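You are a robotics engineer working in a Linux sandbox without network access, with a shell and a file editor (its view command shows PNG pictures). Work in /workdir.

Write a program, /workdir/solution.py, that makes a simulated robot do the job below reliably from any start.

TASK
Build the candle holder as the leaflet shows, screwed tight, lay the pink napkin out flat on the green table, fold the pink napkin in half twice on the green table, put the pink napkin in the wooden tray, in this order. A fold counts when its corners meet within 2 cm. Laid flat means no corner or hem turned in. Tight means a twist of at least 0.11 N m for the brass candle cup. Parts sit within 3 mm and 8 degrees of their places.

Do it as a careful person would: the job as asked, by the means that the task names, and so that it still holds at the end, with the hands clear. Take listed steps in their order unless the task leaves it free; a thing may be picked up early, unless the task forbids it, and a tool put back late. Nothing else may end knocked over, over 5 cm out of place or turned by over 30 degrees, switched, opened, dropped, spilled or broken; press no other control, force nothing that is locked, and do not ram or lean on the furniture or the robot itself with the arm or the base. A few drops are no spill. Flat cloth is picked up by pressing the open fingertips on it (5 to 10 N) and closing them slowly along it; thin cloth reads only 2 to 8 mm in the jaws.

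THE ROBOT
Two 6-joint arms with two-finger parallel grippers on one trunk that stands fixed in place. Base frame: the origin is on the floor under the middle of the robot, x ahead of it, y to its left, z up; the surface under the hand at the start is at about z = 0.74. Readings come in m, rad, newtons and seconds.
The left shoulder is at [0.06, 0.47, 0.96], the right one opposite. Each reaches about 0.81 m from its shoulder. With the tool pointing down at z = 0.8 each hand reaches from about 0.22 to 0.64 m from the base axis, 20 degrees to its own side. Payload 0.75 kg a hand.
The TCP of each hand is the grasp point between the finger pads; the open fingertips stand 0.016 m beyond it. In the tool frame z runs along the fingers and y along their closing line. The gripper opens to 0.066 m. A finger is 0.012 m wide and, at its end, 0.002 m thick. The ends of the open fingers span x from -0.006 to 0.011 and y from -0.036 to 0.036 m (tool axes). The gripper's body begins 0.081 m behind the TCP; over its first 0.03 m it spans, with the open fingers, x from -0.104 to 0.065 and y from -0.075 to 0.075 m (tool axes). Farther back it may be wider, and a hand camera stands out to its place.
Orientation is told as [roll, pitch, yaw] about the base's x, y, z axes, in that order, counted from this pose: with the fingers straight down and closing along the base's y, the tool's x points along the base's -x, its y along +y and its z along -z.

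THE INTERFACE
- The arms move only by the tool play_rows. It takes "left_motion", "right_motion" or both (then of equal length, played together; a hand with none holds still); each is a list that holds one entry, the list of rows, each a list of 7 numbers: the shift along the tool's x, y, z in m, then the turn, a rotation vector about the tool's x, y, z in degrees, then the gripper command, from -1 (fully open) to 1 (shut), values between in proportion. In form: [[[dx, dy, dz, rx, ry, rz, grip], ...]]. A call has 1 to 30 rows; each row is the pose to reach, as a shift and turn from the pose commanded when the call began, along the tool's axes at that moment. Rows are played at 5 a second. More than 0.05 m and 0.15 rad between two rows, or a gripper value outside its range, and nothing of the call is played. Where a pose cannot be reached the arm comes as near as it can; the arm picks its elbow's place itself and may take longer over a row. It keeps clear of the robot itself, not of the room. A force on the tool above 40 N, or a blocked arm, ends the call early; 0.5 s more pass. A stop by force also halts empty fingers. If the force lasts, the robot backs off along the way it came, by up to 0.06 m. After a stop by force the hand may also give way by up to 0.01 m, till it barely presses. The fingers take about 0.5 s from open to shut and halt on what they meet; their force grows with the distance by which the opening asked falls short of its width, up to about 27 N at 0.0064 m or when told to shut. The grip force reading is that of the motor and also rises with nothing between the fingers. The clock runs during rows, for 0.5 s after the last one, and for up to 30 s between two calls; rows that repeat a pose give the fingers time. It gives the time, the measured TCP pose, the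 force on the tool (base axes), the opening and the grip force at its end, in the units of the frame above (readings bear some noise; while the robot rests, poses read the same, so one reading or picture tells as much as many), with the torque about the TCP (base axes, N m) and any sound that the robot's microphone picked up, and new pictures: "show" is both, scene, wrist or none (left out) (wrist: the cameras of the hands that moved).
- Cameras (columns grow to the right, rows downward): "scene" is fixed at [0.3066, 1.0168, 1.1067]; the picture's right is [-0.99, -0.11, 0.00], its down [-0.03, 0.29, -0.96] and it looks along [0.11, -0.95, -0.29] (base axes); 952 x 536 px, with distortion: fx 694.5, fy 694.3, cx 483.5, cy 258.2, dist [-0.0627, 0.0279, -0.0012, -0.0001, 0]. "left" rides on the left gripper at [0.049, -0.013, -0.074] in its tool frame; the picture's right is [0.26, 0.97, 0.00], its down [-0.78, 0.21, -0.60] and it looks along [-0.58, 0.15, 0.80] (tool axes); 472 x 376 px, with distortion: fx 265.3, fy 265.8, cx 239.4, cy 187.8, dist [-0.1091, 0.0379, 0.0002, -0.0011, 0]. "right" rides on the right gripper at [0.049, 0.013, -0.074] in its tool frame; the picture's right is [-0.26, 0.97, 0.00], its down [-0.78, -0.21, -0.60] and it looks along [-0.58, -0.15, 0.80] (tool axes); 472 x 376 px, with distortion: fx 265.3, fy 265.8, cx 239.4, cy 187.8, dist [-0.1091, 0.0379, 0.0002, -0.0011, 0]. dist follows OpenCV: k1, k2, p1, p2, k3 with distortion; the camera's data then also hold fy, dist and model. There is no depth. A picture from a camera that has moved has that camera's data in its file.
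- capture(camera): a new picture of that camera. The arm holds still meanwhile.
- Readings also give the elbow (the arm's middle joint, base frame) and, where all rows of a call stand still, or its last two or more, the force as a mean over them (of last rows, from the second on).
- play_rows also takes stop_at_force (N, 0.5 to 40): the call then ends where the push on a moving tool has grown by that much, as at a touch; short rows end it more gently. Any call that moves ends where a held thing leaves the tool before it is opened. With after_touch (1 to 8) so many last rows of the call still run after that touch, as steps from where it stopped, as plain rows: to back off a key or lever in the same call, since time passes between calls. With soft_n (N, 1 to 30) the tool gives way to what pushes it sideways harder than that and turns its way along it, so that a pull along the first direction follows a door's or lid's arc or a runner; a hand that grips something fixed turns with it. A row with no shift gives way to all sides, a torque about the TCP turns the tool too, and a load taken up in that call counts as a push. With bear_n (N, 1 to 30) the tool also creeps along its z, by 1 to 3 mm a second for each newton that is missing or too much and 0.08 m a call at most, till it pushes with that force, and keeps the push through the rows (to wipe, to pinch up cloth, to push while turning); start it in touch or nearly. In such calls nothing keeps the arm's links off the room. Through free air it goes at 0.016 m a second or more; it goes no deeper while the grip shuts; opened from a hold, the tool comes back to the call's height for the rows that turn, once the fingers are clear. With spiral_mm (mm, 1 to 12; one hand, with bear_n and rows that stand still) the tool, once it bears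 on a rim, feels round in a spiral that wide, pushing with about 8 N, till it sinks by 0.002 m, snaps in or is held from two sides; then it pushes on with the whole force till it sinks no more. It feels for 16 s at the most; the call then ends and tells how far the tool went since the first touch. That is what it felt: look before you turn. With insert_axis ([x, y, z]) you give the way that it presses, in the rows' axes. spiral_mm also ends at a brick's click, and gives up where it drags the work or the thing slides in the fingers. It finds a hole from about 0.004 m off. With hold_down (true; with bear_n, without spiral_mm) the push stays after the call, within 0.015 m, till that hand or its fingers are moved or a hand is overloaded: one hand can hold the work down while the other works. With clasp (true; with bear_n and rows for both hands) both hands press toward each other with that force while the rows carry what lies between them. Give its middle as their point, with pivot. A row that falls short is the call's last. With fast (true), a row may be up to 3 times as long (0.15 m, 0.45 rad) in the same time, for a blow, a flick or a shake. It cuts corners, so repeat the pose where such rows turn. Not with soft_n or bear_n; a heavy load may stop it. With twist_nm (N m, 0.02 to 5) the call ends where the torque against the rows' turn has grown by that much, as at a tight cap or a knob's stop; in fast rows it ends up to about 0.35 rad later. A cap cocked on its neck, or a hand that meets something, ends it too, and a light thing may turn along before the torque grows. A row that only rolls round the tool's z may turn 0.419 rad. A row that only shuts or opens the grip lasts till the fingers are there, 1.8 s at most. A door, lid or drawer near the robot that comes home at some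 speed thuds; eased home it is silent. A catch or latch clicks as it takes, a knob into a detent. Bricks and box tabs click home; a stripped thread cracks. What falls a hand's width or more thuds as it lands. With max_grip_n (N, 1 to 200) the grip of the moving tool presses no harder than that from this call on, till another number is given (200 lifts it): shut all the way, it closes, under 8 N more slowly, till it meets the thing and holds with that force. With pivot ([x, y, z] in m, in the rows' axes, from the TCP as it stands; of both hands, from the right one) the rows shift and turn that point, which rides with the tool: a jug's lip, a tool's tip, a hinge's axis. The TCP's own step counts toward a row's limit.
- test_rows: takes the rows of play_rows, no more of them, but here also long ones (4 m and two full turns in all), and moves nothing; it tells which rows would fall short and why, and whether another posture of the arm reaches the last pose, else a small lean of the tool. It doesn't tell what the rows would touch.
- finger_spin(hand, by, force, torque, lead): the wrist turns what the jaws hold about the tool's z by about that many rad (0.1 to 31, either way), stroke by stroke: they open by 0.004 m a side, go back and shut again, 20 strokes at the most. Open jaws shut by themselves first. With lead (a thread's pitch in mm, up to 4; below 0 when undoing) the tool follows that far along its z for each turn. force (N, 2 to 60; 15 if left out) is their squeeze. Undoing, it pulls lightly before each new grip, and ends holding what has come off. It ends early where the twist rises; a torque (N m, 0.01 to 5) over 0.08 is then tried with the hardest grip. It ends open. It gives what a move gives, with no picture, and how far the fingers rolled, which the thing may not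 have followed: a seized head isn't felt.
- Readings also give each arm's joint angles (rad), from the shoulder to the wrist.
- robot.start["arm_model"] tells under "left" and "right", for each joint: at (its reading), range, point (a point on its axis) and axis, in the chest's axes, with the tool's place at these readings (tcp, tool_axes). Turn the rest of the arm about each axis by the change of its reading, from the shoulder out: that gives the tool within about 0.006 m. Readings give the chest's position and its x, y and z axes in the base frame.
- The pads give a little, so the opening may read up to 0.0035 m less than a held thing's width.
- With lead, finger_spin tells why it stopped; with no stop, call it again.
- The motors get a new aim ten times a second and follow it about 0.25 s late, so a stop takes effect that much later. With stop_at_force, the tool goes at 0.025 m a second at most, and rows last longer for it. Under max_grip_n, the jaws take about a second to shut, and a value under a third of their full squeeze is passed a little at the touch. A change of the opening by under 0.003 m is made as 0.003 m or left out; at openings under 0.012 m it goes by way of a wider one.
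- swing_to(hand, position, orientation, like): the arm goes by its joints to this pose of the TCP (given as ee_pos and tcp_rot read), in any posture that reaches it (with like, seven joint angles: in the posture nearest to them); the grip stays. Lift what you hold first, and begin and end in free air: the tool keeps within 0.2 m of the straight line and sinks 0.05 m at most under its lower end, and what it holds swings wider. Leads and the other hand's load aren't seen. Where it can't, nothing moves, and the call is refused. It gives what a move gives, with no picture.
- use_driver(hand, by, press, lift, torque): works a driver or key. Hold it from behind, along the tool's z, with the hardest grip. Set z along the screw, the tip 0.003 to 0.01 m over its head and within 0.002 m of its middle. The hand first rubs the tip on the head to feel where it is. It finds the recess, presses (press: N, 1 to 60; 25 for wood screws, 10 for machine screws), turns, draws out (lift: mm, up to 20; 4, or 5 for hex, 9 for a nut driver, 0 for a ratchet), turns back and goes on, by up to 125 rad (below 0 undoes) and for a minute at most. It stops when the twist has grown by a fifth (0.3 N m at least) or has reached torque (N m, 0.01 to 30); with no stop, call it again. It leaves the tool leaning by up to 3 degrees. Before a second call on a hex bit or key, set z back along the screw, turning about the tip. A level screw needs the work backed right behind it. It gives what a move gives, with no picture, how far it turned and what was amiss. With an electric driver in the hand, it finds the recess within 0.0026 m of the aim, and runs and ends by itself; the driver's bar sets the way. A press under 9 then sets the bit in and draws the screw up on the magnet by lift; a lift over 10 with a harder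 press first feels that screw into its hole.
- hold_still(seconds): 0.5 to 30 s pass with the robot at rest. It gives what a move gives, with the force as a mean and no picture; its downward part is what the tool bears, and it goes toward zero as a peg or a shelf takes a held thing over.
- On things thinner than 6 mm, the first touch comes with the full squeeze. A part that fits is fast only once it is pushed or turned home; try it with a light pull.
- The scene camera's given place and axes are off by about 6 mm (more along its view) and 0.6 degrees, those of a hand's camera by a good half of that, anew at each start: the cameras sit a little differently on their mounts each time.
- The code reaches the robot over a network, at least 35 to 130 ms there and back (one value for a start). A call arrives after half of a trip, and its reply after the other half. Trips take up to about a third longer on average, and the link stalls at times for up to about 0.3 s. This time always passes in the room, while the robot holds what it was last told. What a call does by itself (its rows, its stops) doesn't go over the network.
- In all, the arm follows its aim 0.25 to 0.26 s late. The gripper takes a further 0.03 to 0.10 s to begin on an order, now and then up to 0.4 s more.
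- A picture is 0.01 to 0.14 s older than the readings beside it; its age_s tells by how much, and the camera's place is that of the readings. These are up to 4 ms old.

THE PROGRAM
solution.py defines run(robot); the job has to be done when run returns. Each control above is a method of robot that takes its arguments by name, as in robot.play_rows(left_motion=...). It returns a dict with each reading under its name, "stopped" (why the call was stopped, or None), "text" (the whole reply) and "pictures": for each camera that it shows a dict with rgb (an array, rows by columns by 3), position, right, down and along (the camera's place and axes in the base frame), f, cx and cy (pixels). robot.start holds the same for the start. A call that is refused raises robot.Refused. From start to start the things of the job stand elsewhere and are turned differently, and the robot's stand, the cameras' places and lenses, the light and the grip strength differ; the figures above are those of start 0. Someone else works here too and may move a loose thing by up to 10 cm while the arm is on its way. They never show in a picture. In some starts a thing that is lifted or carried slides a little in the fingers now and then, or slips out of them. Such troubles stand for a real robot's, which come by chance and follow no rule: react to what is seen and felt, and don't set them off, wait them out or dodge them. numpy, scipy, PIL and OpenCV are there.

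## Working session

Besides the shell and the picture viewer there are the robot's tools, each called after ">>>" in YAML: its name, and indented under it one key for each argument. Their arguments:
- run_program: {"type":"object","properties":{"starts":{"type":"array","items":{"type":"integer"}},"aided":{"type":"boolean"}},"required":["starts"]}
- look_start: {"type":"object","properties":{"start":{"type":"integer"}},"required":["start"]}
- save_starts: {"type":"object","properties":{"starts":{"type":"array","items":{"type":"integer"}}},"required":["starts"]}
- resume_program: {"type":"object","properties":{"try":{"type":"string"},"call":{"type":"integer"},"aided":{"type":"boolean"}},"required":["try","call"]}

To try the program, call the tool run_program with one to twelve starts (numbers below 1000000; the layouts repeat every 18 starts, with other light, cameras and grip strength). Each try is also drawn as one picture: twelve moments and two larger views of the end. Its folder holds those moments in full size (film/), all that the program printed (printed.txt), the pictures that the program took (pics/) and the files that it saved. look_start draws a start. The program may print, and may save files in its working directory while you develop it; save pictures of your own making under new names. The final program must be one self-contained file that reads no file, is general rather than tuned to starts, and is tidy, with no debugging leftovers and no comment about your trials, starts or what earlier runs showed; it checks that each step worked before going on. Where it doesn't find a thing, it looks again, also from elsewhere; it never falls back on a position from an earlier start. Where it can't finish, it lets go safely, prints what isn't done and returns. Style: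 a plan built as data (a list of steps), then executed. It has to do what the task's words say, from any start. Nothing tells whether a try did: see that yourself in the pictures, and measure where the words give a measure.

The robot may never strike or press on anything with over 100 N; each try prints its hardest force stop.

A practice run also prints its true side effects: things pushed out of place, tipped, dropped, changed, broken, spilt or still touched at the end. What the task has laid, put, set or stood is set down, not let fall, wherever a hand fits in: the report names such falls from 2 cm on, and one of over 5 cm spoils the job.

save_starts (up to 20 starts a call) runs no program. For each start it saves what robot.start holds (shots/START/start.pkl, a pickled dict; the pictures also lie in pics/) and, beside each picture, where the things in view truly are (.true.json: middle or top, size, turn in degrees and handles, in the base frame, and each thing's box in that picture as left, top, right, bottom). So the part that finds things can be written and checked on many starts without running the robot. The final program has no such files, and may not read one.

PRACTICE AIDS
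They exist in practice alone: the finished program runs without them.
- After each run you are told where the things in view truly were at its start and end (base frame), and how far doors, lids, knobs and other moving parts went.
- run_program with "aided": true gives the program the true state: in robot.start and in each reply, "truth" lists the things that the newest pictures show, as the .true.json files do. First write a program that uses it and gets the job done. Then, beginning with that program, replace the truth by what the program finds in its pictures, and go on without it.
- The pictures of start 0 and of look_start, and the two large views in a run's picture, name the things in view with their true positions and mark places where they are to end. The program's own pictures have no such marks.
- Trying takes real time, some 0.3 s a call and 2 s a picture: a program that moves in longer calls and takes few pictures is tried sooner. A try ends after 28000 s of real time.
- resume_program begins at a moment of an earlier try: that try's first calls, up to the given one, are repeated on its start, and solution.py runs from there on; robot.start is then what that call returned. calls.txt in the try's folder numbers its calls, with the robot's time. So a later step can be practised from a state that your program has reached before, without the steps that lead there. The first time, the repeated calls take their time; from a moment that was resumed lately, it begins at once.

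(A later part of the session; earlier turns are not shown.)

View /workdir/v/a.png

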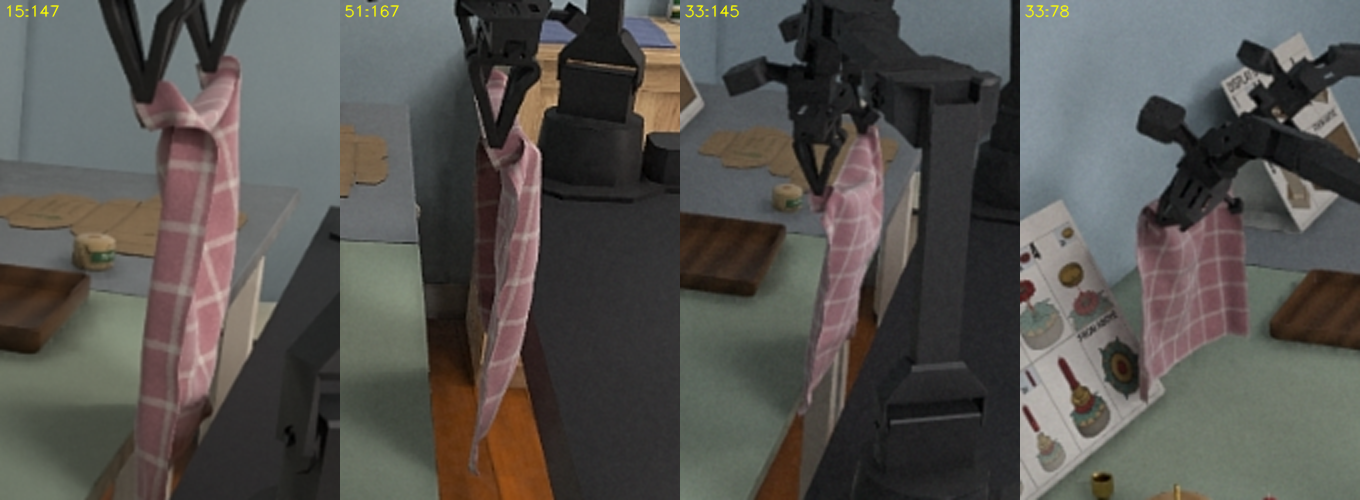

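```bash
cd /workdir; wc -l src/*.py; cat src/65_napkin.py
```

```text
   149 src/10_geometry.py
   396 src/20_robot.py
    80 src/25_planning.py
   240 src/30_calibration.py
    91 src/40_seeing.py
   244 src/50_parts_seeing.py
   455 src/55_holder.py
   149 src/60_napkin_seeing.py
   411 src/65_napkin.py
    59 src/80_plan.py
  2274 total
# --------------------------------------------------------------------------------------------
# Laying out, folding and putting away the napkin
# --------------------------------------------------------------------------------------------

NEAR, FAR = -1, 1       # the hem by which the napkin is swept out
HEM_GAP = 0.05          # of the fingers as they pinch a hem
HEM_SPAN = 0.208        # of the hands as they hold a hem taut
HEM_DROP = 0.28         # how far the napkin then hangs down, about
FOLD_DROP = 0.142       # and how far it hangs from a crease
EMPTY = 0.0008          # shut fingers read less than this if they hold no cloth


def drawn_back(arm, pose, height, way):
    """A pose raised, and moved toward the arm's shoulder but not over the stand."""
    pos = pose[0] + np.r_[-way * toward(arm.bearing(pose[0])), height]
    return np.maximum(pos, [min(pose[0][0], 0.26), -np.inf, -np.inf]), pose[1]


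def square(centre, angle):
    """The corners of the napkin lying flat, in the order of Napkin.quad."""
    return centre + SIDE / 2 * np.array([(-1, 1), (-1, -1), (1, -1), (1, 1)]) @ turn(UP * angle)[:2, :2].T


class Folder:
    """Both hands' work on the napkin."""

    def __init__(self, body, room, views):
        self.body, self.room = body, room
        self.napkin = Napkin(views, room.map.outline(grown(room.map.anywhere(is_pink) & ~room.map.anywhere(is_table), 2)).mean(0), 0.18)
        self.hem = NEAR         # by which it is swept out next
        self.closed = None      # the heading from its middle to its closed corner, once it is folded twice
        self.site = None        # the centre and heading of the square where it is laid out

    # Seeing

    def look(self):
        """See the napkin anew from both sides, and from more places until it shows whole."""
        body, centre, views, napkin = self.body, self.napkin.centre, [], None
        for back, yaw, lean, aside in ((0.04, 1.8, 0.3, 0), (0.16, 1.2, -0.15, 0), (0.04, 1.8, 0.3, -0.2), (0.04, 1.8, 0.3, 0.2)):
            x, y = np.clip(centre + [0, aside], (0.39, -0.12), (0.5, 0.12))
            body.travel({arm: (at((x - back, y + 0.24 * arm.side), 0.31), attitude(-yaw * arm.side, lean)) for arm in body.arms}, grip=-1)
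            views += [body.view(arm) for arm in body.arms]
            try:
                napkin = Napkin(views, centre)
            except Again:
                centre = np.array([x, y])
                continue
            centre = napkin.centre
            if napkin.whole:
                break
        if not napkin:
            raise Failed("the napkin is not to be seen")
        self.napkin = napkin
        dev_look(self)
        return napkin

    def look_at_tray(self):
        """Views of the tray from two sides."""
        arm, centre, views = self.body.right, self.room.tray[0] if self.room.tray else np.array([0.48, -0.33]), []
        for yaw in (0.9, -0.6):
            self.body.travel({arm: arm.reaching(at(centre - 0.08 * toward(yaw), 0.26), attitude(yaw, -0.2))}, grip=-1)
            views.append(self.body.view(arm))
        return views, centre

    def find_tray(self):
        tray = find_tray(*self.look_at_tray())
        say("W tray", tray, self.room.tray, self.body.robot.truth.get("wooden tray", {}).get("centre"))
        self.room.tray = tray or self.room.tray
        if not self.room.tray:
            raise Again("the tray is not to be seen")

    # Planning

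    def plan(self, stations, stiffness=0.3):
        """The cost and the poses for these stations, clear of all that stands on the table."""
        boxes = [Box(box.middle, box.axes, box.half + 0.008) for box in self.room.boxes()]
        return plan_hands(stations, [TABLE] + boxes, stiffness)

    def sites(self, half, run_up, easiest, work):
        """Centres and headings where a rectangle has room and the hands can do their work, the best first.

        The run-up lies beyond its side along the heading. The search starts from the sites that suit the
        arms best, each as x, y and heading. For a site, work gives the lists of stations that must be in reach.
        """
        ranked = []
        for (x, y, angle), dx, dy, swing in itertools.product(easiest, range(-2, 8), range(-5, 9), range(-2, 3)):
            site = np.array([x + 0.0125 * dx, y + 0.016 * dy]), angle + 0.1 * swing
            room, edge = self.room.clearance(*site, half)
            if room > 0.004 and edge > 0.015:
                beyond = self.room.clearance(site[0] + toward(site[1]) * half[0], site[1], (run_up, half[1] - 0.02))[0]
                tight = max(0.035 - room, 0) + max(0.03 - edge, 0) + 0.3 * max(0.01 - beyond, 0)
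                ranked.append((tight + 0.007 * norm([dx, dy, swing]), site))
        for _, site in sorted(ranked, key=lambda entry: entry[0])[:250]:
            if all(self.plan(job[::-1])[1] for job in work(site)):
                yield site

    def hem_stations(self, site, hem, span):
        """For the hands that hold a hem: to let the napkin hang, trail it over the site and spread the hem."""
        centre, angle = site
        steps = [(-0.21, HEM_DROP + 0.04, 0, 0.6), (-0.21, HEM_DROP + 0.02, 0, 0.6), (-0.14, HEM_DROP, 0, 0.6),
                 (-0.06, HEM_DROP - 0.025, 0, 0.6), (0.03, 0.13, 0, 0.3), (0.12, 0.02, 0, 0),
                 (0.123, 0.001, -0.026, 0), (0.157, 0.001, HEM_GAP + 0.037, 0)]
        return [in_line(self.body.arms, centre + toward(angle) * hem * way, across(toward(angle)), max(span + wider, 0.175),
                        height, angle + math.pi / 2, 0, slack) for way, height, wider, slack in steps]

    def corner_stations(self, corners, diagonal):
        """For shut fingers just inside the ends of one diagonal, of corners in the order of Napkin.quad."""
        left, right = corners[[0, 2] if diagonal else [3, 1]]
        return in_line(self.body.arms, (left + right) / 2, unit(left - right), norm(left - right) - 0.03, 0.001, math.pi / 2, 0, 0.6)

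    def crease_stations(self, site, span, steps):
        """For the hands that hold a crease across a site's heading. A span below zero swaps the hands."""
        centre, angle = site
        return [in_line(self.body.arms, centre + toward(angle) * way, across(toward(angle)), span, height, angle, tilt, slack)
                for way, height, tilt, slack in steps]

    def ridge_stations(self, site, push=0.015):
        """For the fingers that press to either side of a line along a site's heading, and push toward it."""
        return [in_line(self.body.arms, site[0], across(toward(site[1])), span, 0.001, site[1]) for span in (0.084, 0.084 - 2 * push)]

    def lifting(self, site, span, height):
        """Stations to take a crease with the fingertips at this height, and lift it."""
        return self.crease_stations(site, span, [(0, height, 0, 0)]) + self.crease_stations(site, span + math.copysign(0.003, span), [(0, FOLD_DROP + 0.03, 0, 0.9)])

    def laying(self, site, span):
        """Stations to trail the hanging halves over a site and lay their crease along its side."""
        return self.crease_stations(site, span + math.copysign(0.003, span), [(0.15, FOLD_DROP + 0.028, 0, 0.9), (0.14, FOLD_DROP + 0.01, 0, 0.9),
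                                                 (0.04, FOLD_DROP - 0.035, 0.25, 0.9), (-0.055, 0.013, 0.5, 0.3)])

    # Moving

    def onto_line(self, arm, pose):
        """The pose just below an arm's hand, shifted so that the nearest white line runs midway between its fingers."""
        way = unit(pose[1][:2, 1])
        offset = line_offset(self.body.view(arm), (pose[0] + TIP * pose[1][:, 2])[:2], way)
        say("W line", arm.name, (offset * way).round(4))
        return pose[0] + np.r_[offset * way, 0], pose[1]

    def come_down(self, poses, gap, press, astride=False):
        """Bring the fingertips down on the cloth from above, astride a white line if asked, and press; an idle hand is parked."""
        body = self.body
        body.travel({arm: drawn_back(arm, poses[arm], 0.16, 0.07) if arm in poses else park_pose(arm) for arm in body.arms})
        body.move({arm: [drawn_back(arm, pose, 0.14, 0.02), raised(pose, 0.025)] for arm, pose in poses.items()}, grip=grip_for(gap))
        if astride:
            poses.update({arm: self.onto_line(arm, pose) for arm, pose in poses.items()})
        body.move({arm: [raised(pose, 0.007)] for arm, pose in poses.items()}, speed=0.05)
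        body.follow({arm: [raised(pose, 0.003), pose, pose, pose] for arm, pose in poses.items()}, press=[0, 0, press / 2, press])

    def rise(self, arms, shift=(0, 0)):
        """Lift the hands off the cloth and apart."""
        self.body.move({arm: [(arm.pos + np.r_[shift, 0.05], arm.rot)] for arm in arms}, speed=0.1)
        self.body.move({arm: [drawn_back(arm, arm.pose, 0.09, 0.02), drawn_back(arm, arm.pose, 0.11, 0.07)] for arm in arms})

    def pinch(self, poses, gap, press):
        """Pinch up the cloth under the fingertips, and make sure that each hand has it."""
        body = self.body
        self.come_down(poses, gap, press)
        f = [round(arm.force[2]) for arm in poses]
        if body.still(poses, [grip_for(width) for width in np.r_[np.arange(gap - 0.005, 0.012, -0.005), 0, 0]]):
            body.still(poses, [1, 1])
        w = [arm.width for arm in poses]
        body.follow({arm: [pose, pose, raised(pose, 0.002)] for arm, pose in poses.items()}, grip=1, press=[press / 2, press / 4, 0])
        body.move({arm: [raised(pose, 0.025)] for arm, pose in poses.items()}, speed=0.08)
        say("W pinch", f, w, [arm.width for arm in poses])
        if min(arm.width for arm in poses) < EMPTY:
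            body.move({arm: [raised(pose, 0.008)] for arm, pose in poses.items()}, speed=0.08)
            self.release(poses)
            raise Again("the fingers have not got the napkin")

    def carry(self, path, speed, rest=0):
        """Carry the cloth through a list of {arm: pose}. Tells whether each hand still has it."""
        if self.body.move(legs(path), speed=speed, rest=rest):
            self.body.move(legs(path[-1:]), speed=speed)
        say("W carried", [arm.width for arm in path[0]], dev_corners(self.body))
        return min(arm.width for arm in path[0]) > EMPTY

    def release(self, arms, shift=(0, 0)):
        self.body.still(arms, [grip_for(0.02), grip_for(0.033)])
        self.rise(arms, shift)

    def drag(self, start, end, gap=0, press=2.5, speed=0.06):
        """Press the fingers on the cloth and slide it over the table."""
        self.come_down(start, gap, press)
        say("W down", [(1000 * (arm.pos - pose[0])).round() for arm, pose in start.items()], [arm.force.round() for arm in start])
        for _ in range(3):
            self.body.move(legs([end]), speed=speed, press=press)
            say("W slid", [(1000 * (arm.pos - pose[0])).round() for arm, pose in end.items()], [arm.force.round() for arm in start])
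            if max(norm((pose[0] - arm.pos)[:2]) for arm, pose in end.items()) < 0.004:
                break
        self.rise(end)

    def tug(self, places, shift):
        """Slide the napkin with one hand, by the first of these places where a hand can do that."""
        for xy in places:
            poses = min((self.plan([{arm: Station(at(xy + share * shift, 0.001), math.pi / 2, 0, 0.6)} for share in (0, 1)])
                         for arm in self.body.arms), key=lambda plan: plan[0])[1]
            if poses:
                say("W tug", xy, shift)
                return self.drag(*poses)
        raise Failed("the napkin is out of reach")

    # Steps

    def uncover(self):
        """Pull the napkin off any part that lies under it."""
        for part in PARTS:
            xy = self.room.places[part]
            for _ in range(3):
                cloth = self.napkin.map.xy[self.napkin.map.anywhere(is_pink) & grown(self.napkin.mask, -5)]
                far = np.linalg.norm(cloth - xy, axis=1)
                if far.min() > part.radius + 0.003:
                    break
                way = unit(self.napkin.centre - xy)
                order = np.argsort(np.linalg.norm(cloth - xy - way * (part.radius + 0.03), axis=1))
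                self.tug(cloth[order[:3000:300]], 0.06 * way)
                self.look()
        self.body.travel({arm: park_pose(arm) for arm in self.body.arms})

    def choose_site(self):
        """Find the square where the napkin is to be laid out."""
        def work(site):
            return ([self.hem_stations(site, hem, HEM_SPAN) for hem in (NEAR, FAR)]
                    + [[self.corner_stations(square(*site), diagonal)] for diagonal in (0, 1)])

        self.site = next(self.sites((SIDE / 2, SIDE / 2), 0.05, [(0.412, 0, 0)], work), None)
        say("W site", self.site)
        if not self.site:
            raise Failed("there is no room to lay out the napkin")

    def plan_sweep(self, hem):
        """Poses to take the napkin by the likeliest ends of a hem that the hands can reach, and sweep it out; or None."""
        arms, napkin, (centre, angle) = self.body.arms, self.napkin, self.site
        for (first, last), swing in itertools.product(napkin.hems(hem * toward(angle))[:80], (0, 0.3, 0.6)):
            places, lines = np.stack([napkin.spot(first + 30), napkin.spot(last - 30)][::-hem], 1)
            askew = np.array([wrap(heading(hem * line) - angle - math.pi / 2) for line in lines])
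            closings = angle + math.pi / 2 + askew - np.clip(askew, -swing, swing)
            pinch = {arm: Station(at(xy, 0.001), closing) for arm, xy, closing in zip(arms, places, closings)}
            if not self.plan([pinch])[1]:
                continue
            span = np.clip((last - first) * napkin.map.step - 0.095, 0.175, HEM_SPAN)
            middle, chord = places.mean(0), places[0] - places[1]
            lift = [in_line(arms, middle - 0.015 * hem * toward(angle), unit(chord), min(span, norm(chord) + 0.02), 0.07, 0, 0, 0.45),
                    in_line(arms, (middle + centre - 0.21 * hem * toward(angle)) / 2, across(toward(angle)), span, 0.27, angle + math.pi / 2, 0, 0.6)]
            for arm, closing in zip(arms, closings):
                lift[0][arm].closing = (closing + angle + math.pi / 2) / 2
            poses = self.plan([pinch] + lift + self.hem_stations(self.site, hem, span))[1]
            if poses:
                say("W sweep", hem, last - first, swing, *places)
                for arm in arms:      # a leaning hand holds the pinched ridge up or down
                    ridge = poses[0][arm][1].T @ np.r_[across(hem * toward(pinch[arm].closing)), 0]
                    for own in poses[4:7]:
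                        own[arm] = raised(own[arm], -0.032 * (own[arm][1] @ ridge)[2])
                return poses
        return None

    def sweep(self, poses):
        """Lift the napkin by a hem, trail it over the table, and spread that hem as the fingers open."""
        body = self.body
        self.pinch(poses[0], HEM_GAP, 7)
        self.carry(poses[1:5], 0.15, rest=3)
        self.carry(poses[5:9], 0.14)
        self.carry(poses[9:10], 0.05)
        body.follow({arm: [pose] * 2 for arm, pose in poses[9].items()}, press=[1, 2])
        body.follow({arm: [between(poses[9][arm], poses[10][arm], k / 8) for k in range(1, 9)] for arm in body.arms},
                    grip=[grip_for(width) for width in np.minimum(0.014 + 0.0072 * np.arange(8), 0.05)], press=2)
        self.rise(body.arms)

    def square_up(self):
        """Draw the ends of the slacker diagonal out to where they belong."""
        quad, (centre, angle) = self.napkin.quad, self.site
        spokes = quad - quad.mean(0)
        own = heading([dot(spokes, square(0, 0)).sum(), dot(spokes, square(0, math.pi / 2)).sum()])
        diagonal = int(self.napkin.diagonals.argmin() == 0)
        for share in (0.2, 0.6, 1.0):
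            site = quad.mean(0) + share * (centre - quad.mean(0)), own + share * (angle - own)
            poses = self.plan([self.corner_stations(corners, diagonal) for corners in (quad, square(*site))])[1]
            if poses and (min(self.room.clearance(*site, (SIDE / 2, SIDE / 2))) > 0.008 or share == 1):
                say("W square", diagonal, share, site)
                return self.drag(*poses)

    def lay_flat(self):
        """Sweep the napkin out by its near and far hems in turn, and draw it square, until it lies flat.

        A hem that was pinched stays a little short. The near one comes last, as it ends inside the folds.
        """
        napkin = self.look()
        for _ in range(12):
            hem = self.hem
            poses = self.plan_sweep(hem) or self.plan_sweep(hem := -hem)
            if not poses:
                inner = napkin.rim[::40] + 0.02 * unit(napkin.centre - napkin.rim[::40])
                way = unit(self.site[0] - napkin.centre)
                self.tug(inner[np.argsort(-inner @ way)], 0.1 * way)
                napkin = self.look()
                continue
            self.sweep(poses)
            self.hem, napkin = -hem, self.look()
            for least in (0.75, 0.82, 0.9, 0.93):
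                if hem == FAR or napkin.is_flat() or napkin.area < least * SIDE ** 2:
                    break
                self.square_up()
                napkin = self.look()
            if hem == NEAR and napkin.is_flat():
                return
        raise Failed("the napkin does not come to lie flat")

    def fold(self, poses, angle, gap, press):
        """Pinch a crease, lift it so that the halves hang together, and lay them down."""
        self.pinch(poses[0], gap, press)
        self.carry(poses[1:-2], 0.12, rest=3)
        self.carry(poses[-2:], 0.12)
        self.release(self.body.arms, -0.015 * toward(angle))

    def plan_fold(self, start, span, height, sites):
        """Poses to fold across the heading of start, onto the site where the hands change their lean least; and its heading."""
        plans = []
        for site in itertools.islice(sites, 25):
            midway = (start[0] + site[0] + 0.15 * toward(site[1])) / 2, start[1] + wrap(site[1] - start[1]) / 2
            cost, poses = self.plan(self.lifting(start, span, height) + self.lifting(midway, span, height)[1:] + self.laying(site, span), 60)
            if poses:
                plans.append((cost + 0.005 * len(plans), poses, site))
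        if not plans:
            raise Undone("the napkin lies out of reach for folding")
        _, poses, site = min(plans, key=lambda plan: plan[0])
        say("W fold", start, site, round(span, 3), [[round(math.asin(p[arm][1][2, 0] / math.hypot(p[arm][1][2, 0], p[arm][1][2, 2])), 1) for p in poses] for arm in self.body.arms])
        return poses, site[1]

    def fold_once(self):
        """Fold the far half onto the near one, and lay them aslant, so that both hands reach the next crease."""
        def work(site):
            second = self.lifting((site[0] + [0.005, 0], site[1] - math.copysign(math.pi / 2, site[0][1])), SIDE / 2 - 0.036, 0.008)
            return [second, self.ridge_stations(site), self.laying(site, SIDE - 0.032)]

        if not self.napkin.is_flat():
            raise Undone("the napkin does not lie flat")
        near_left, near_right, far_right, far_left = quad = self.napkin.quad
        line = (near_left + far_left - near_right - far_right) / 2
        sites = self.sites((SIDE / 4, SIDE / 2), 0.06, [(0.395, -0.06, -0.28), (0.395, 0.06, 0.28)], work)
        self.fold(*self.plan_fold((quad.mean(0), heading(line) - math.pi / 2), norm(line) - 0.032, 0.001, sites), 0.045, 7)
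        if not self.look().is_folded(SIDE / 2, SIDE):
            raise Undone("the halves of the napkin do not meet")

    def raise_ridge(self):
        """Push both layers up into a ridge along the second crease, as a pinch on flat cloth gets only the top one."""
        napkin = self.napkin
        if not napkin.is_folded(SIDE / 2, SIDE) or napkin.sizes[0] > napkin.sizes[1]:
            raise Undone("the napkin does not lie folded in half")
        gap, press, push = [(OPENING, 6, 0.015), (0, 5, 0.015), (OPENING, 4, 0.019), (0.04, 8, 0.015)][dev_variant(self.body) // 10]
        poses = self.plan(self.ridge_stations((napkin.middle, napkin.angle), push), 60)[1]
        if not poses:
            raise Undone("the napkin lies out of reach for folding")
        say("W ridge", gap, press, push, napkin.middle, round(napkin.angle, 2))
        self.drag(*poses, gap, press, 0.02)
        self.look()

    def fold_again(self):
        """Take both layers by their ridge and fold them in half."""
        napkin, side = self.napkin, math.copysign(1, self.napkin.middle[1])
        start, span = (napkin.middle, napkin.angle - side * math.pi / 2), napkin.sizes[0] - 0.04
        easiest, way = (0.44, 0.02 * side, -0.45 * side), 1
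        if dev_variant(self.body) % 10:
            start, span, easiest, way = (start[0], start[1] + math.pi), -span, (0.38, 0.03 * side, math.pi), -1
        sites = self.sites((SIDE / 4, SIDE / 4), 0.07, [easiest], lambda site: [self.laying(site, span)])
        poses, angle = self.plan_fold(start, span, 0.008, sites)
        self.fold(poses, angle, 0.055, 0)
        self.closed = angle - side * way * 0.75 * math.pi
        if not self.look().is_folded(SIDE / 2, SIDE / 2):
            say("W NOT FOLDED")

    def put_in_tray(self):
        arm, napkin, (centre, angle) = self.body.right, self.napkin, self.room.tray
        lead = self.closed + wrap(4 * (napkin.angle + math.pi / 4 - self.closed)) / 4
        start = napkin.rim[(napkin.rim @ toward(lead)).argmax()] - 0.028 * toward(lead)
        kind = dev_variant(self.body) % 10
        plans = []
        for way in (angle - 0.75 * math.pi, angle - 0.25 * math.pi):
            way = lead + wrap(way - lead)
            end = centre + 0.085 * toward(way)
            if kind == 1:
                knots = np.array([start, start + 0.08 * toward(lead), end - 0.2 * toward(way), end])
                share = np.linspace(0, 1, 41)
                curve = sum(math.comb(3, k) * (share ** k * (1 - share) ** (3 - k))[:, None] * knots[k] for k in range(4))
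                steps = np.gradient(curve, axis=0)
                headings = np.unwrap(np.arctan2(steps[:, 1], steps[:, 0]))
                gone = np.r_[0, np.cumsum(np.linalg.norm(np.diff(curve, axis=0), axis=1))]
                heights = np.minimum(np.minimum(0.001 + 0.8 * gone, 0.08), 0.016 + 0.6 * (gone[-1] - gone))
                path = list(zip(curve, heights, headings))[::4]
                extra = np.abs(np.diff(headings)).sum()
            else:
                path = [(start, 0.001, lead), (start - 0.04 * toward(lead), 0.13, lead), (start - 0.1 * toward(lead), 0.25, lead),
                        (centre - 0.13 * toward(way), 0.25, way), (centre - 0.125 * toward(way), 0.215, way),
                        (centre - 0.05 * toward(way), 0.185, way), (centre + 0.04 * toward(way), 0.1, way), (end, 0.016, way)]
                extra = 0.1 * abs(way - lead)
            path.append((end, TRAY_FLOOR + 0.002, way))
            cost, poses = self.plan([{arm: Station(at(xy, height), turned + math.pi / 2, 0, 0.45 * (height > 0.02))} for xy, height, turned in path], 3)
            if poses:
                plans.append((cost + extra, poses, way))
        if not plans:
            raise Failed("the folded napkin is out of reach")
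        _, poses, way = min(plans, key=lambda plan: plan[0])
        say("W carry kind", kind, round(lead, 2), round(way, 2))
        self.pinch(poses[0], 0.045, 9)
        self.carry(poses[1:3], 0.1)
        self.carry(poses[3:5], 0.1, rest=0 if kind == 1 else 2)
        self.carry(poses[5:-1], 0.1)
        self.body.follow({arm: [poses[-1][arm]] * 2}, press=[1, 2])
        self.body.still([arm], [grip_for(width) for width in np.linspace(0.014, 0.05, 6)])
        self.rise([arm])
        views, centre = self.look_at_tray()
        self.napkin = Napkin(views, centre)
        dev_look(self)
```

```bash
cd /workdir; cat src/60_napkin_seeing.py; cat src/80_plan.py
```

```text
# --------------------------------------------------------------------------------------------
# Seeing the napkin
# --------------------------------------------------------------------------------------------

SIDE = 0.32             # of the napkin
CHECK = 0.04            # the spacing of its white lines


def line_offset(view, xy, way):
    """How far in this direction from a place the nearest white line across it runs, or 0 if none shows."""
    offsets, along = np.arange(-0.017, 0.0171, 0.0005), np.arange(-0.03, 0.03, 0.001)
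    places = xy + offsets[:, None, None] * way + along[:, None] * across(way)
    points = np.dstack([places, np.full(places.shape[:2], TABLE_Z + 0.003)])
    tint = view.sample(view.tint, points)
    good = (view.sample(view.free.astype(np.float32), points) > 0.99) & is_cloth(tint)
    good = good.mean(0) > 0.95
    if good.sum() < 8:
        return 0.0
    red = np.convolve(np.median(tint[:, good, 0], 1), np.ones(9) / 9, "valid")
    return offsets[4 + red.argmin()] if np.median(red) - red.min() > 0.05 else 0.0


class Corner:
    """A corner of the napkin's outline, with the directions of its two sides: the second lies left of the first."""

    def __init__(self, xy, first, second, index):
        self.xy, self.first, self.second, self.index = xy, first, second, index
        self.score = 0.0


class Napkin:
    """The napkin as it lies, from views of the hands' cameras."""

    def __init__(self, views, centre, half=0.3):
        self.map = top = Map(views, centre, half)
        pink = grown(grown(top.anywhere(is_pink), -2), 9)
        mask = grown(grown(pink & is_cloth(top.tint), 3), -3)
        mask = grown(grown(mask, -2), 2)
        if mask.sum() < 3000:
            raise Again("the napkin is not in view")
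        self.rim = top.outline(mask)
        self.mask = np.zeros(mask.shape, np.uint8)
        cv2.fillPoly(self.mask, [np.round((self.rim - top.origin)[:, ::-1] / top.step).astype(np.int32)], 1)
        self.area = self.mask.sum() * top.step ** 2
        self.centre = top.xy[self.mask > 0].mean(0)
        self.whole = top.read(grown(top.known, -3), self.rim).mean() > 0.99
        self.corners = self.find_corners()
        self.quad = self.find_quad()
        self.middle, self.angle, self.sizes = fit_rectangle(self.rim)

    def bend(self, steps):
        """How far the rim turns to the left at each of its places, over this many steps to either side."""
        ahead, behind = np.roll(self.rim, -steps, 0) - self.rim, self.rim - np.roll(self.rim, steps, 0)
        return wrap(np.arctan2(ahead[:, 1], ahead[:, 0]) - np.arctan2(behind[:, 1], behind[:, 0]))

    def find_quad(self):
        """The four places on the rim that span most: near left, near right, far right and far left."""
        quad = self.rim[(self.rim @ [[-1, -1, 1, 1], [1, -1, -1, 1]]).argmax(0)]
        for k in list(range(4)) * 3:
            quad[k] = self.rim[(self.rim @ across(quad[k - 1] - quad[k - 3])).argmax()]
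        return np.roll(quad, -int((quad @ [-1, 1]).argmax()), 0)

    def hems(self, way):
        """Pairs of steps along the rim that may be the ends of a hem facing this way, the likeliest first."""
        count = len(self.rim)
        worth = 0.5 * np.clip(self.bend(28), 0, 1.5)
        for corner in self.corners:
            worth[corner.index] += 0.1 + corner.score
        ends = np.union1d(np.arange(0, count, 14), [corner.index for corner in self.corners]).astype(int)
        first, last = (grid.ravel() for grid in np.meshgrid(ends, ends))
        length, chord = (last - first) % count * self.map.step, self.rim[last] - self.rim[first]
        facing = unit(chord) @ across(way)
        score = worth[first] + worth[last] + 2 * facing - 0.5 * ((length - 0.3) / 0.07) ** 2
        order = np.argsort(-score)
        order = order[((length > 0.18) & (length < 0.42) & (facing > 0.3))[order]]
        return list(zip(first[order], first[order] + (last - first)[order] % count))

    def spot(self, step):
        """A place just inside the rim at this step along it, and the rim's direction there."""
        before, here, after = self.rim[(step + np.array([-18, 0, 18])) % len(self.rim)]
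        return here + 0.01 * across(unit(after - before)), unit(after - before)

    @property
    def sides(self):
        return np.linalg.norm(self.quad - np.roll(self.quad, 1, 0), axis=1)

    @property
    def diagonals(self):
        return np.linalg.norm(self.quad[:2] - self.quad[2:], axis=1)

    @property
    def missing(self):
        """How far short the outline stays of each place where two of its sides would meet."""
        ends = [int(np.linalg.norm(self.rim - corner, axis=1).argmin()) for corner in self.quad]
        gaps = []
        for end in ends:
            lines = []
            for way in (1, -1):
                points = self.rim[(end + way * np.arange(45, 130)) % len(self.rim)]
                lines.append((points.mean(0), np.linalg.svd(points - points.mean(0), full_matrices=False)[2][0]))
            (a, first), (b, second) = lines
            meeting = a + first * np.linalg.lstsq(np.c_[first, -second], b - a, rcond=None)[0][0]
            gaps.append(np.linalg.norm(self.rim - meeting, axis=1).min())
        return np.array(gaps)

    def is_flat(self):
        """A corner or hem that is turned in would shorten a side or a diagonal."""
        return self.area > 0.95 * SIDE ** 2 and self.sides.min() > SIDE - 0.024 and self.diagonals.min() > 1.414 * SIDE - 0.02

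    def is_folded(self, *sizes):
        """Whether it fills a rectangle of these sizes, with no layer standing out by as much as 2 cm."""
        spare = np.sort(self.sizes) - sorted(sizes)
        return np.abs(spare).max() < 0.02 and self.area > 0.86 * self.sizes.prod()

    def find_corners(self):
        """The sharp turns of the outline, scored by how much they look like a true corner lying flat."""
        rim, bend, corners = self.rim, self.bend(18), []
        peak = bend >= np.max([np.roll(bend, k) for k in range(-12, 13)], 0)
        for index in np.flatnonzero(peak & (bend > 0.7)):
            lines = []
            for way in (1, -1):
                points = rim[(index + way * np.arange(5, 34)) % len(rim)]
                direction = np.linalg.svd(points - points.mean(0), full_matrices=False)[2][0]
                lines.append((points.mean(0), direction * np.sign(direction @ (points[-1] - points[0]))))
            (a, first), (b, second) = lines
            xy = rim[index]
            if across(first) @ second > 0.6:
                xy = a + first * np.linalg.solve(np.c_[first, -second], b - a)[0]
            corner = Corner(xy if norm(xy - rim[index]) < 0.01 else rim[index], first, second, index)
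            corner.score = self.likeness(corner) * math.exp(-(first @ second / 0.4) ** 2)
            corners.append(corner)
        return sorted(corners, key=lambda corner: -corner.score)

    def likeness(self, corner):
        """How well the white lines near a corner run along both of its sides, as they do at a hem."""
        steps = np.arange(0.002, 0.056, 0.002)
        u, v = np.meshgrid(steps, steps, indexing="ij")
        places = corner.xy + u[..., None] * corner.first + v[..., None] * corner.second
        best = 0.0
        for tint, seen in zip(self.map.tints, self.map.seen):
            white = -np.clip(self.map.read(tint[..., 0], places), 0.15, 0.55)
            if self.map.read(seen, places).mean() < 0.97 or white.std() < 1e-4:
                continue
            lines = [np.exp(-(((steps - shift + CHECK / 2) % CHECK - CHECK / 2) / 0.0035) ** 2)
                     for shift in np.arange(-0.002, 0.008, 0.002)]
            for a in lines:
                for b in lines:
                    best = max(best, np.corrcoef(np.maximum.outer(a, b).ravel(), white.ravel())[0, 1])
        return best
# --------------------------------------------------------------------------------------------
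# The plan
# --------------------------------------------------------------------------------------------

@dataclasses.dataclass(eq=False)
class Step:
    """One step of the job. Its action checks its own result and raises if that is amiss."""

    name: str
    action: object
    recover: object         # what is done before another try
    undone: str = None      # the step to go back to when the work so far no longer holds
    tries: int = 8


def make_plan(builder, folder):
    build, relook, flat = builder.recover, folder.look, "lay the napkin out flat"
    return [Step("pull the napkin off the parts", folder.uncover, relook),
            Step("set the foot where there is room", builder.set_foot, build),
            Step("find the stud", builder.look_at_holder, build),
            Step("put the leaf collar on the stud", functools.partial(builder.thread, COLLAR), build),
            Step("put the berry ring on the stud", functools.partial(builder.thread, RING), build),
            Step("put the drip dish on the stud", functools.partial(builder.thread, DISH), build),
            Step("screw the candle cup tight", builder.screw_cup, build),
            Step("move the holder out of the way", builder.clear_holder, build),
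            Step("stand the candle in its cup", builder.stand_candle, build),
            Step("find room for the napkin", folder.choose_site, relook),
            Step(flat, folder.lay_flat, None),
            Step("fold the napkin in half", folder.fold_once, relook, flat),
            Step("raise the second crease", folder.raise_ridge, relook, flat),
            Step("fold the napkin in half again", folder.fold_again, relook, flat),
            Step("find the tray", folder.find_tray, None),
            Step("put the napkin in the tray", folder.put_in_tray, relook, flat)]


def execute(plan):
    """Do the steps in their order, trying again after a mishap. Returns the steps that are not done."""
    names, mishaps, index, mend = [step.name for step in plan], dict.fromkeys(plan, 0), 0, None
    while index < len(plan):
        step = plan[index]
        say("W STEP", step.name)
        try:
            if mend:
                mend()
            step.action()
            index, mend = index + 1, None
        except Failed as trouble:
            say("W AGAIN", trouble)
            print(f"{step.name}: {trouble}")
            mishaps[step] += 1
            if not isinstance(trouble, Again) or mishaps[step] == step.tries:
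                break
            if isinstance(trouble, Undone):
                index, mend = names.index(step.undone), None
            else:
                mend = step.recover
    return names[index:]
```

```bash
cd /workdir; cat dev/z5.py; cat dev/z6.py; cat dev/z3.py; cat dev/z2.py; cat dev/z1.py; cat dev/mk.sh; cat dev/ed.py
```

```text
def snap(body,tag,arms=()):
    for a in arms:
        v=body.view(a); cv2.imwrite(f'snap_{body.robot.n:03d}_{tag}_{a.name[0]}.png',v.rgb[...,::-1])
    t=body.robot.truth['pink napkin']
    say('W',tag,[[round(x*1000) for x in (c[0],c[1],c[2]-TABLE_Z)] for c in t['own_corners']] if arms else '','top',round(1000*(t['top_z']-TABLE_Z)),[((a.tip-at((0,0)))*1000).round().astype(int).tolist() for a in body.arms],[a.width for a in body.arms],[round(a.force[2]) for a in body.arms])
def ridge(f,mid,ang,gap,press,span,push,shift=0):
    body=f.body; mid=mid+shift*toward(ang)
    poses=f.plan([in_line(body.arms,mid,across(toward(ang)),s,0.001,ang) for s in (span,span-2*push)],60)[1]
    f.come_down(poses[0],gap,press); snap(body,'pressed')
    body.move(legs(poses[1:]),speed=0.02,press=press); snap(body,'pushed',[body.left])
    f.rise(body.arms)
def fold2(f,middle,angle,width,inset=0.016,gap=0.066,press=7,stop=0.02,up=0.004,off=0,lay=False,step=0.004):
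    body=f.body; side=1; middle=middle+off*across(toward(angle))
    start,span=(middle,angle-side*math.pi/2+math.pi),-(width-2*inset)
    sites=f.sites((SIDE/4,SIDE/4),0.07,[(0.40,0.03*side,math.pi)],lambda site:[f.laying(site,span)])
    poses,ang=f.plan_fold(start,span,0.001,itertools.islice(sites,5)); p=poses[0]
    f.come_down(p,gap,press,True); say("W off",[(1000*(a.pos-q[0])).round() for a,q in p.items()]); snap(body,'down',body.arms)
    body.still(p,[grip_for(w) for w in np.arange(gap-step,stop-0.001,-step)]); snap(body,'gathered',body.arms)
    body.follow({arm:[pose,pose,raised(pose,up/2),raised(pose,up)] for arm,pose in p.items()},press=[press/2,press/4,0,0]); snap(body,'unloaded')
    if body.still(p,[grip_for(w) for w in np.r_[np.arange(stop-0.005,0.012,-0.005),0,0]]): body.still(p,[1,1])
    snap(body,'shut',body.arms)
    body.move(legs(poses[1:2]),speed=0.12,rest=4); snap(body,'hang',body.arms)
    if lay:
        f.carry(poses[2:-2],0.12,rest=3); f.carry(poses[-2:],0.12); f.release(body.arms,-0.015*toward(ang)); f.look()
def setup(robot,state):
    robot,body,room,b,f=dev_setup(robot); room,b,f=dev_restore(body,state); body.view()
    c=np.array(robot.truth['pink napkin']['own_corners'])[:,:2]; c=c[np.argsort(-c[:,1])]
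    l,r=c[:2].mean(0),c[2:].mean(0); ang=heading(l-r)-math.pi/2
    k=int(open('/workdir/dev/count').read()); open('/workdir/dev/count','w').write(str(k+1))
    return robot,body,f,(l+r)/2-0.08*toward(ang),ang,k
def run(robot):
    robot,body,f,mid,ang,k=setup(robot,'040_start22/state059.pkl')
    kw=[dict(gap=0.056,stop=0.024,lay=True)][k]; say('W',kw)
    fold2(f,mid,ang,0.16,**kw)
VARIANTS=dict(zip([4,22,40,58,11,29,47,65,15,33,51,69],[0,11,21,32,1,10,22,31,2,1,0,31]))
def run(robot):
    robot,body,room,b,f=dev_setup(robot)
    plan=make_plan(b,f)[9:]
    dev_execute(robot,room,b,f,plan,1150)
def dev_clear(body,room,b):
    arm=body.left; ty=room.tray[0][1]+0.335 if room.tray else 0
    def true_places():
        body.view()
        for p in PARTS: room.places[p]=true_of(body,p)[:2]
    true_places()
    for _ in range(6):
        near=[p for p in PARTS if room.places[p][1]-p.radius<0.285]
        if not near: break
        p=max(near,key=lambda p:room.places[p][1]); x,y=room.places[p]
        rot=attitude(-math.pi/2); g=grip_for(min(1.3*p.radius,0.06))
        a=arm.reaching(at((x,y-p.radius-0.02),0.004),rot); z=arm.reaching(at((x,0.30+0.3*p.radius),0.004),rot)
        body.travel({arm:raised(a,0.11)},grip=g); body.go(arm,a); body.go(arm,z,speed=0.1); body.go(arm,raised(z,0.11))
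        true_places()
    say('W cleared',{p.name:room.places[p].round(2).tolist() for p in PARTS})
    body.travel({arm:park_pose(arm)})
def dev_setup(robot,clear=True):
    robot=Recorder(robot); body=Body(robot); key=dev_key(robot); f0=f'/workdir/dev/cal/room{key}.pkl'
    if os.path.exists(f0):
        load_cal(body,key); room,b,f=dev_restore(body,f'../dev/cal/room{key}.pkl')
        if robot.start['t']<0.5: body.travel({arm:park_pose(arm) for arm in body.arms})
    else:
        views,spots,share,unsure=calibrate(body)
        pickle.dump([(a.offsets,a.mount,0,a.table) for a in body.arms],open(f'/workdir/dev/cal/{key}.pkl','wb'))
        room=Room(views,spots); b=Builder(body,room); f=Folder(body,room,views); del views
        body.travel({arm:park_pose(arm) for arm in body.arms})
        if not room.tray: f.find_tray()
        dev_save(robot,room,b,f); open(f0,'wb').write(open(f'state{robot.n:03d}.pkl','rb').read())
    if clear and robot.start['t']<0.5: dev_clear(body,room,b)
    return robot,body,room,b,f
VARIANTS={0:0,2:1,3:2,4:3,6:4,8:5,10:0,11:2,12:1,13:4,15:3,17:5}
def run(robot):
    robot=Recorder(robot); body=Body(robot)
    views,spots,share,unsure=calibrate(body)
    if os.path.exists('.link'): pickle.dump([(a.offsets,a.mount,0,a.table) for a in body.arms],open(f'/workdir/dev/cal/{dev_key(robot)}.pkl','wb'))
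    room=Room(views,spots); b=Builder(body,room); f=Folder(body,room,views); del views
    plan=make_plan(b,f)
    if dev_key(robot)=='11' or os.environ.get('CLOTH'): plan=plan[:1]+plan[9:]
    dev_execute(robot,room,b,f,plan,4800)
    body.travel({arm: park_pose(arm) for arm in body.arms})
#!/bin/bash
cd /workdir; cat src/*.py dev/devtools.py $(for f in "$@"; do echo dev/$f; done) > solution.py; python3 -m py_compile solution.py && date
def sub(f,a,b,n=1):
    s=open('/workdir/'+f).read(); assert s.count(a)>=1,(f,a); assert n!=1 or s.count(a)==1,(f,a,s.count(a)); open('/workdir/'+f,'w').write(s.replace(a,b))
def cut(f,a,z,b):
    """replace from the start of a up to the start of z"""
    s=open('/workdir/'+f).read(); i=s.index(a); j=s.index(z,i+1) if z else len(s); open('/workdir/'+f,'w').write(s[:i]+b+s[j:])
R,PL,SE,PS,H,NS,N,P='src/20_robot.py','src/25_planning.py','src/40_seeing.py','src/50_parts_seeing.py','src/55_holder.py','src/60_napkin_seeing.py','src/65_napkin.py','src/80_plan.py'
```

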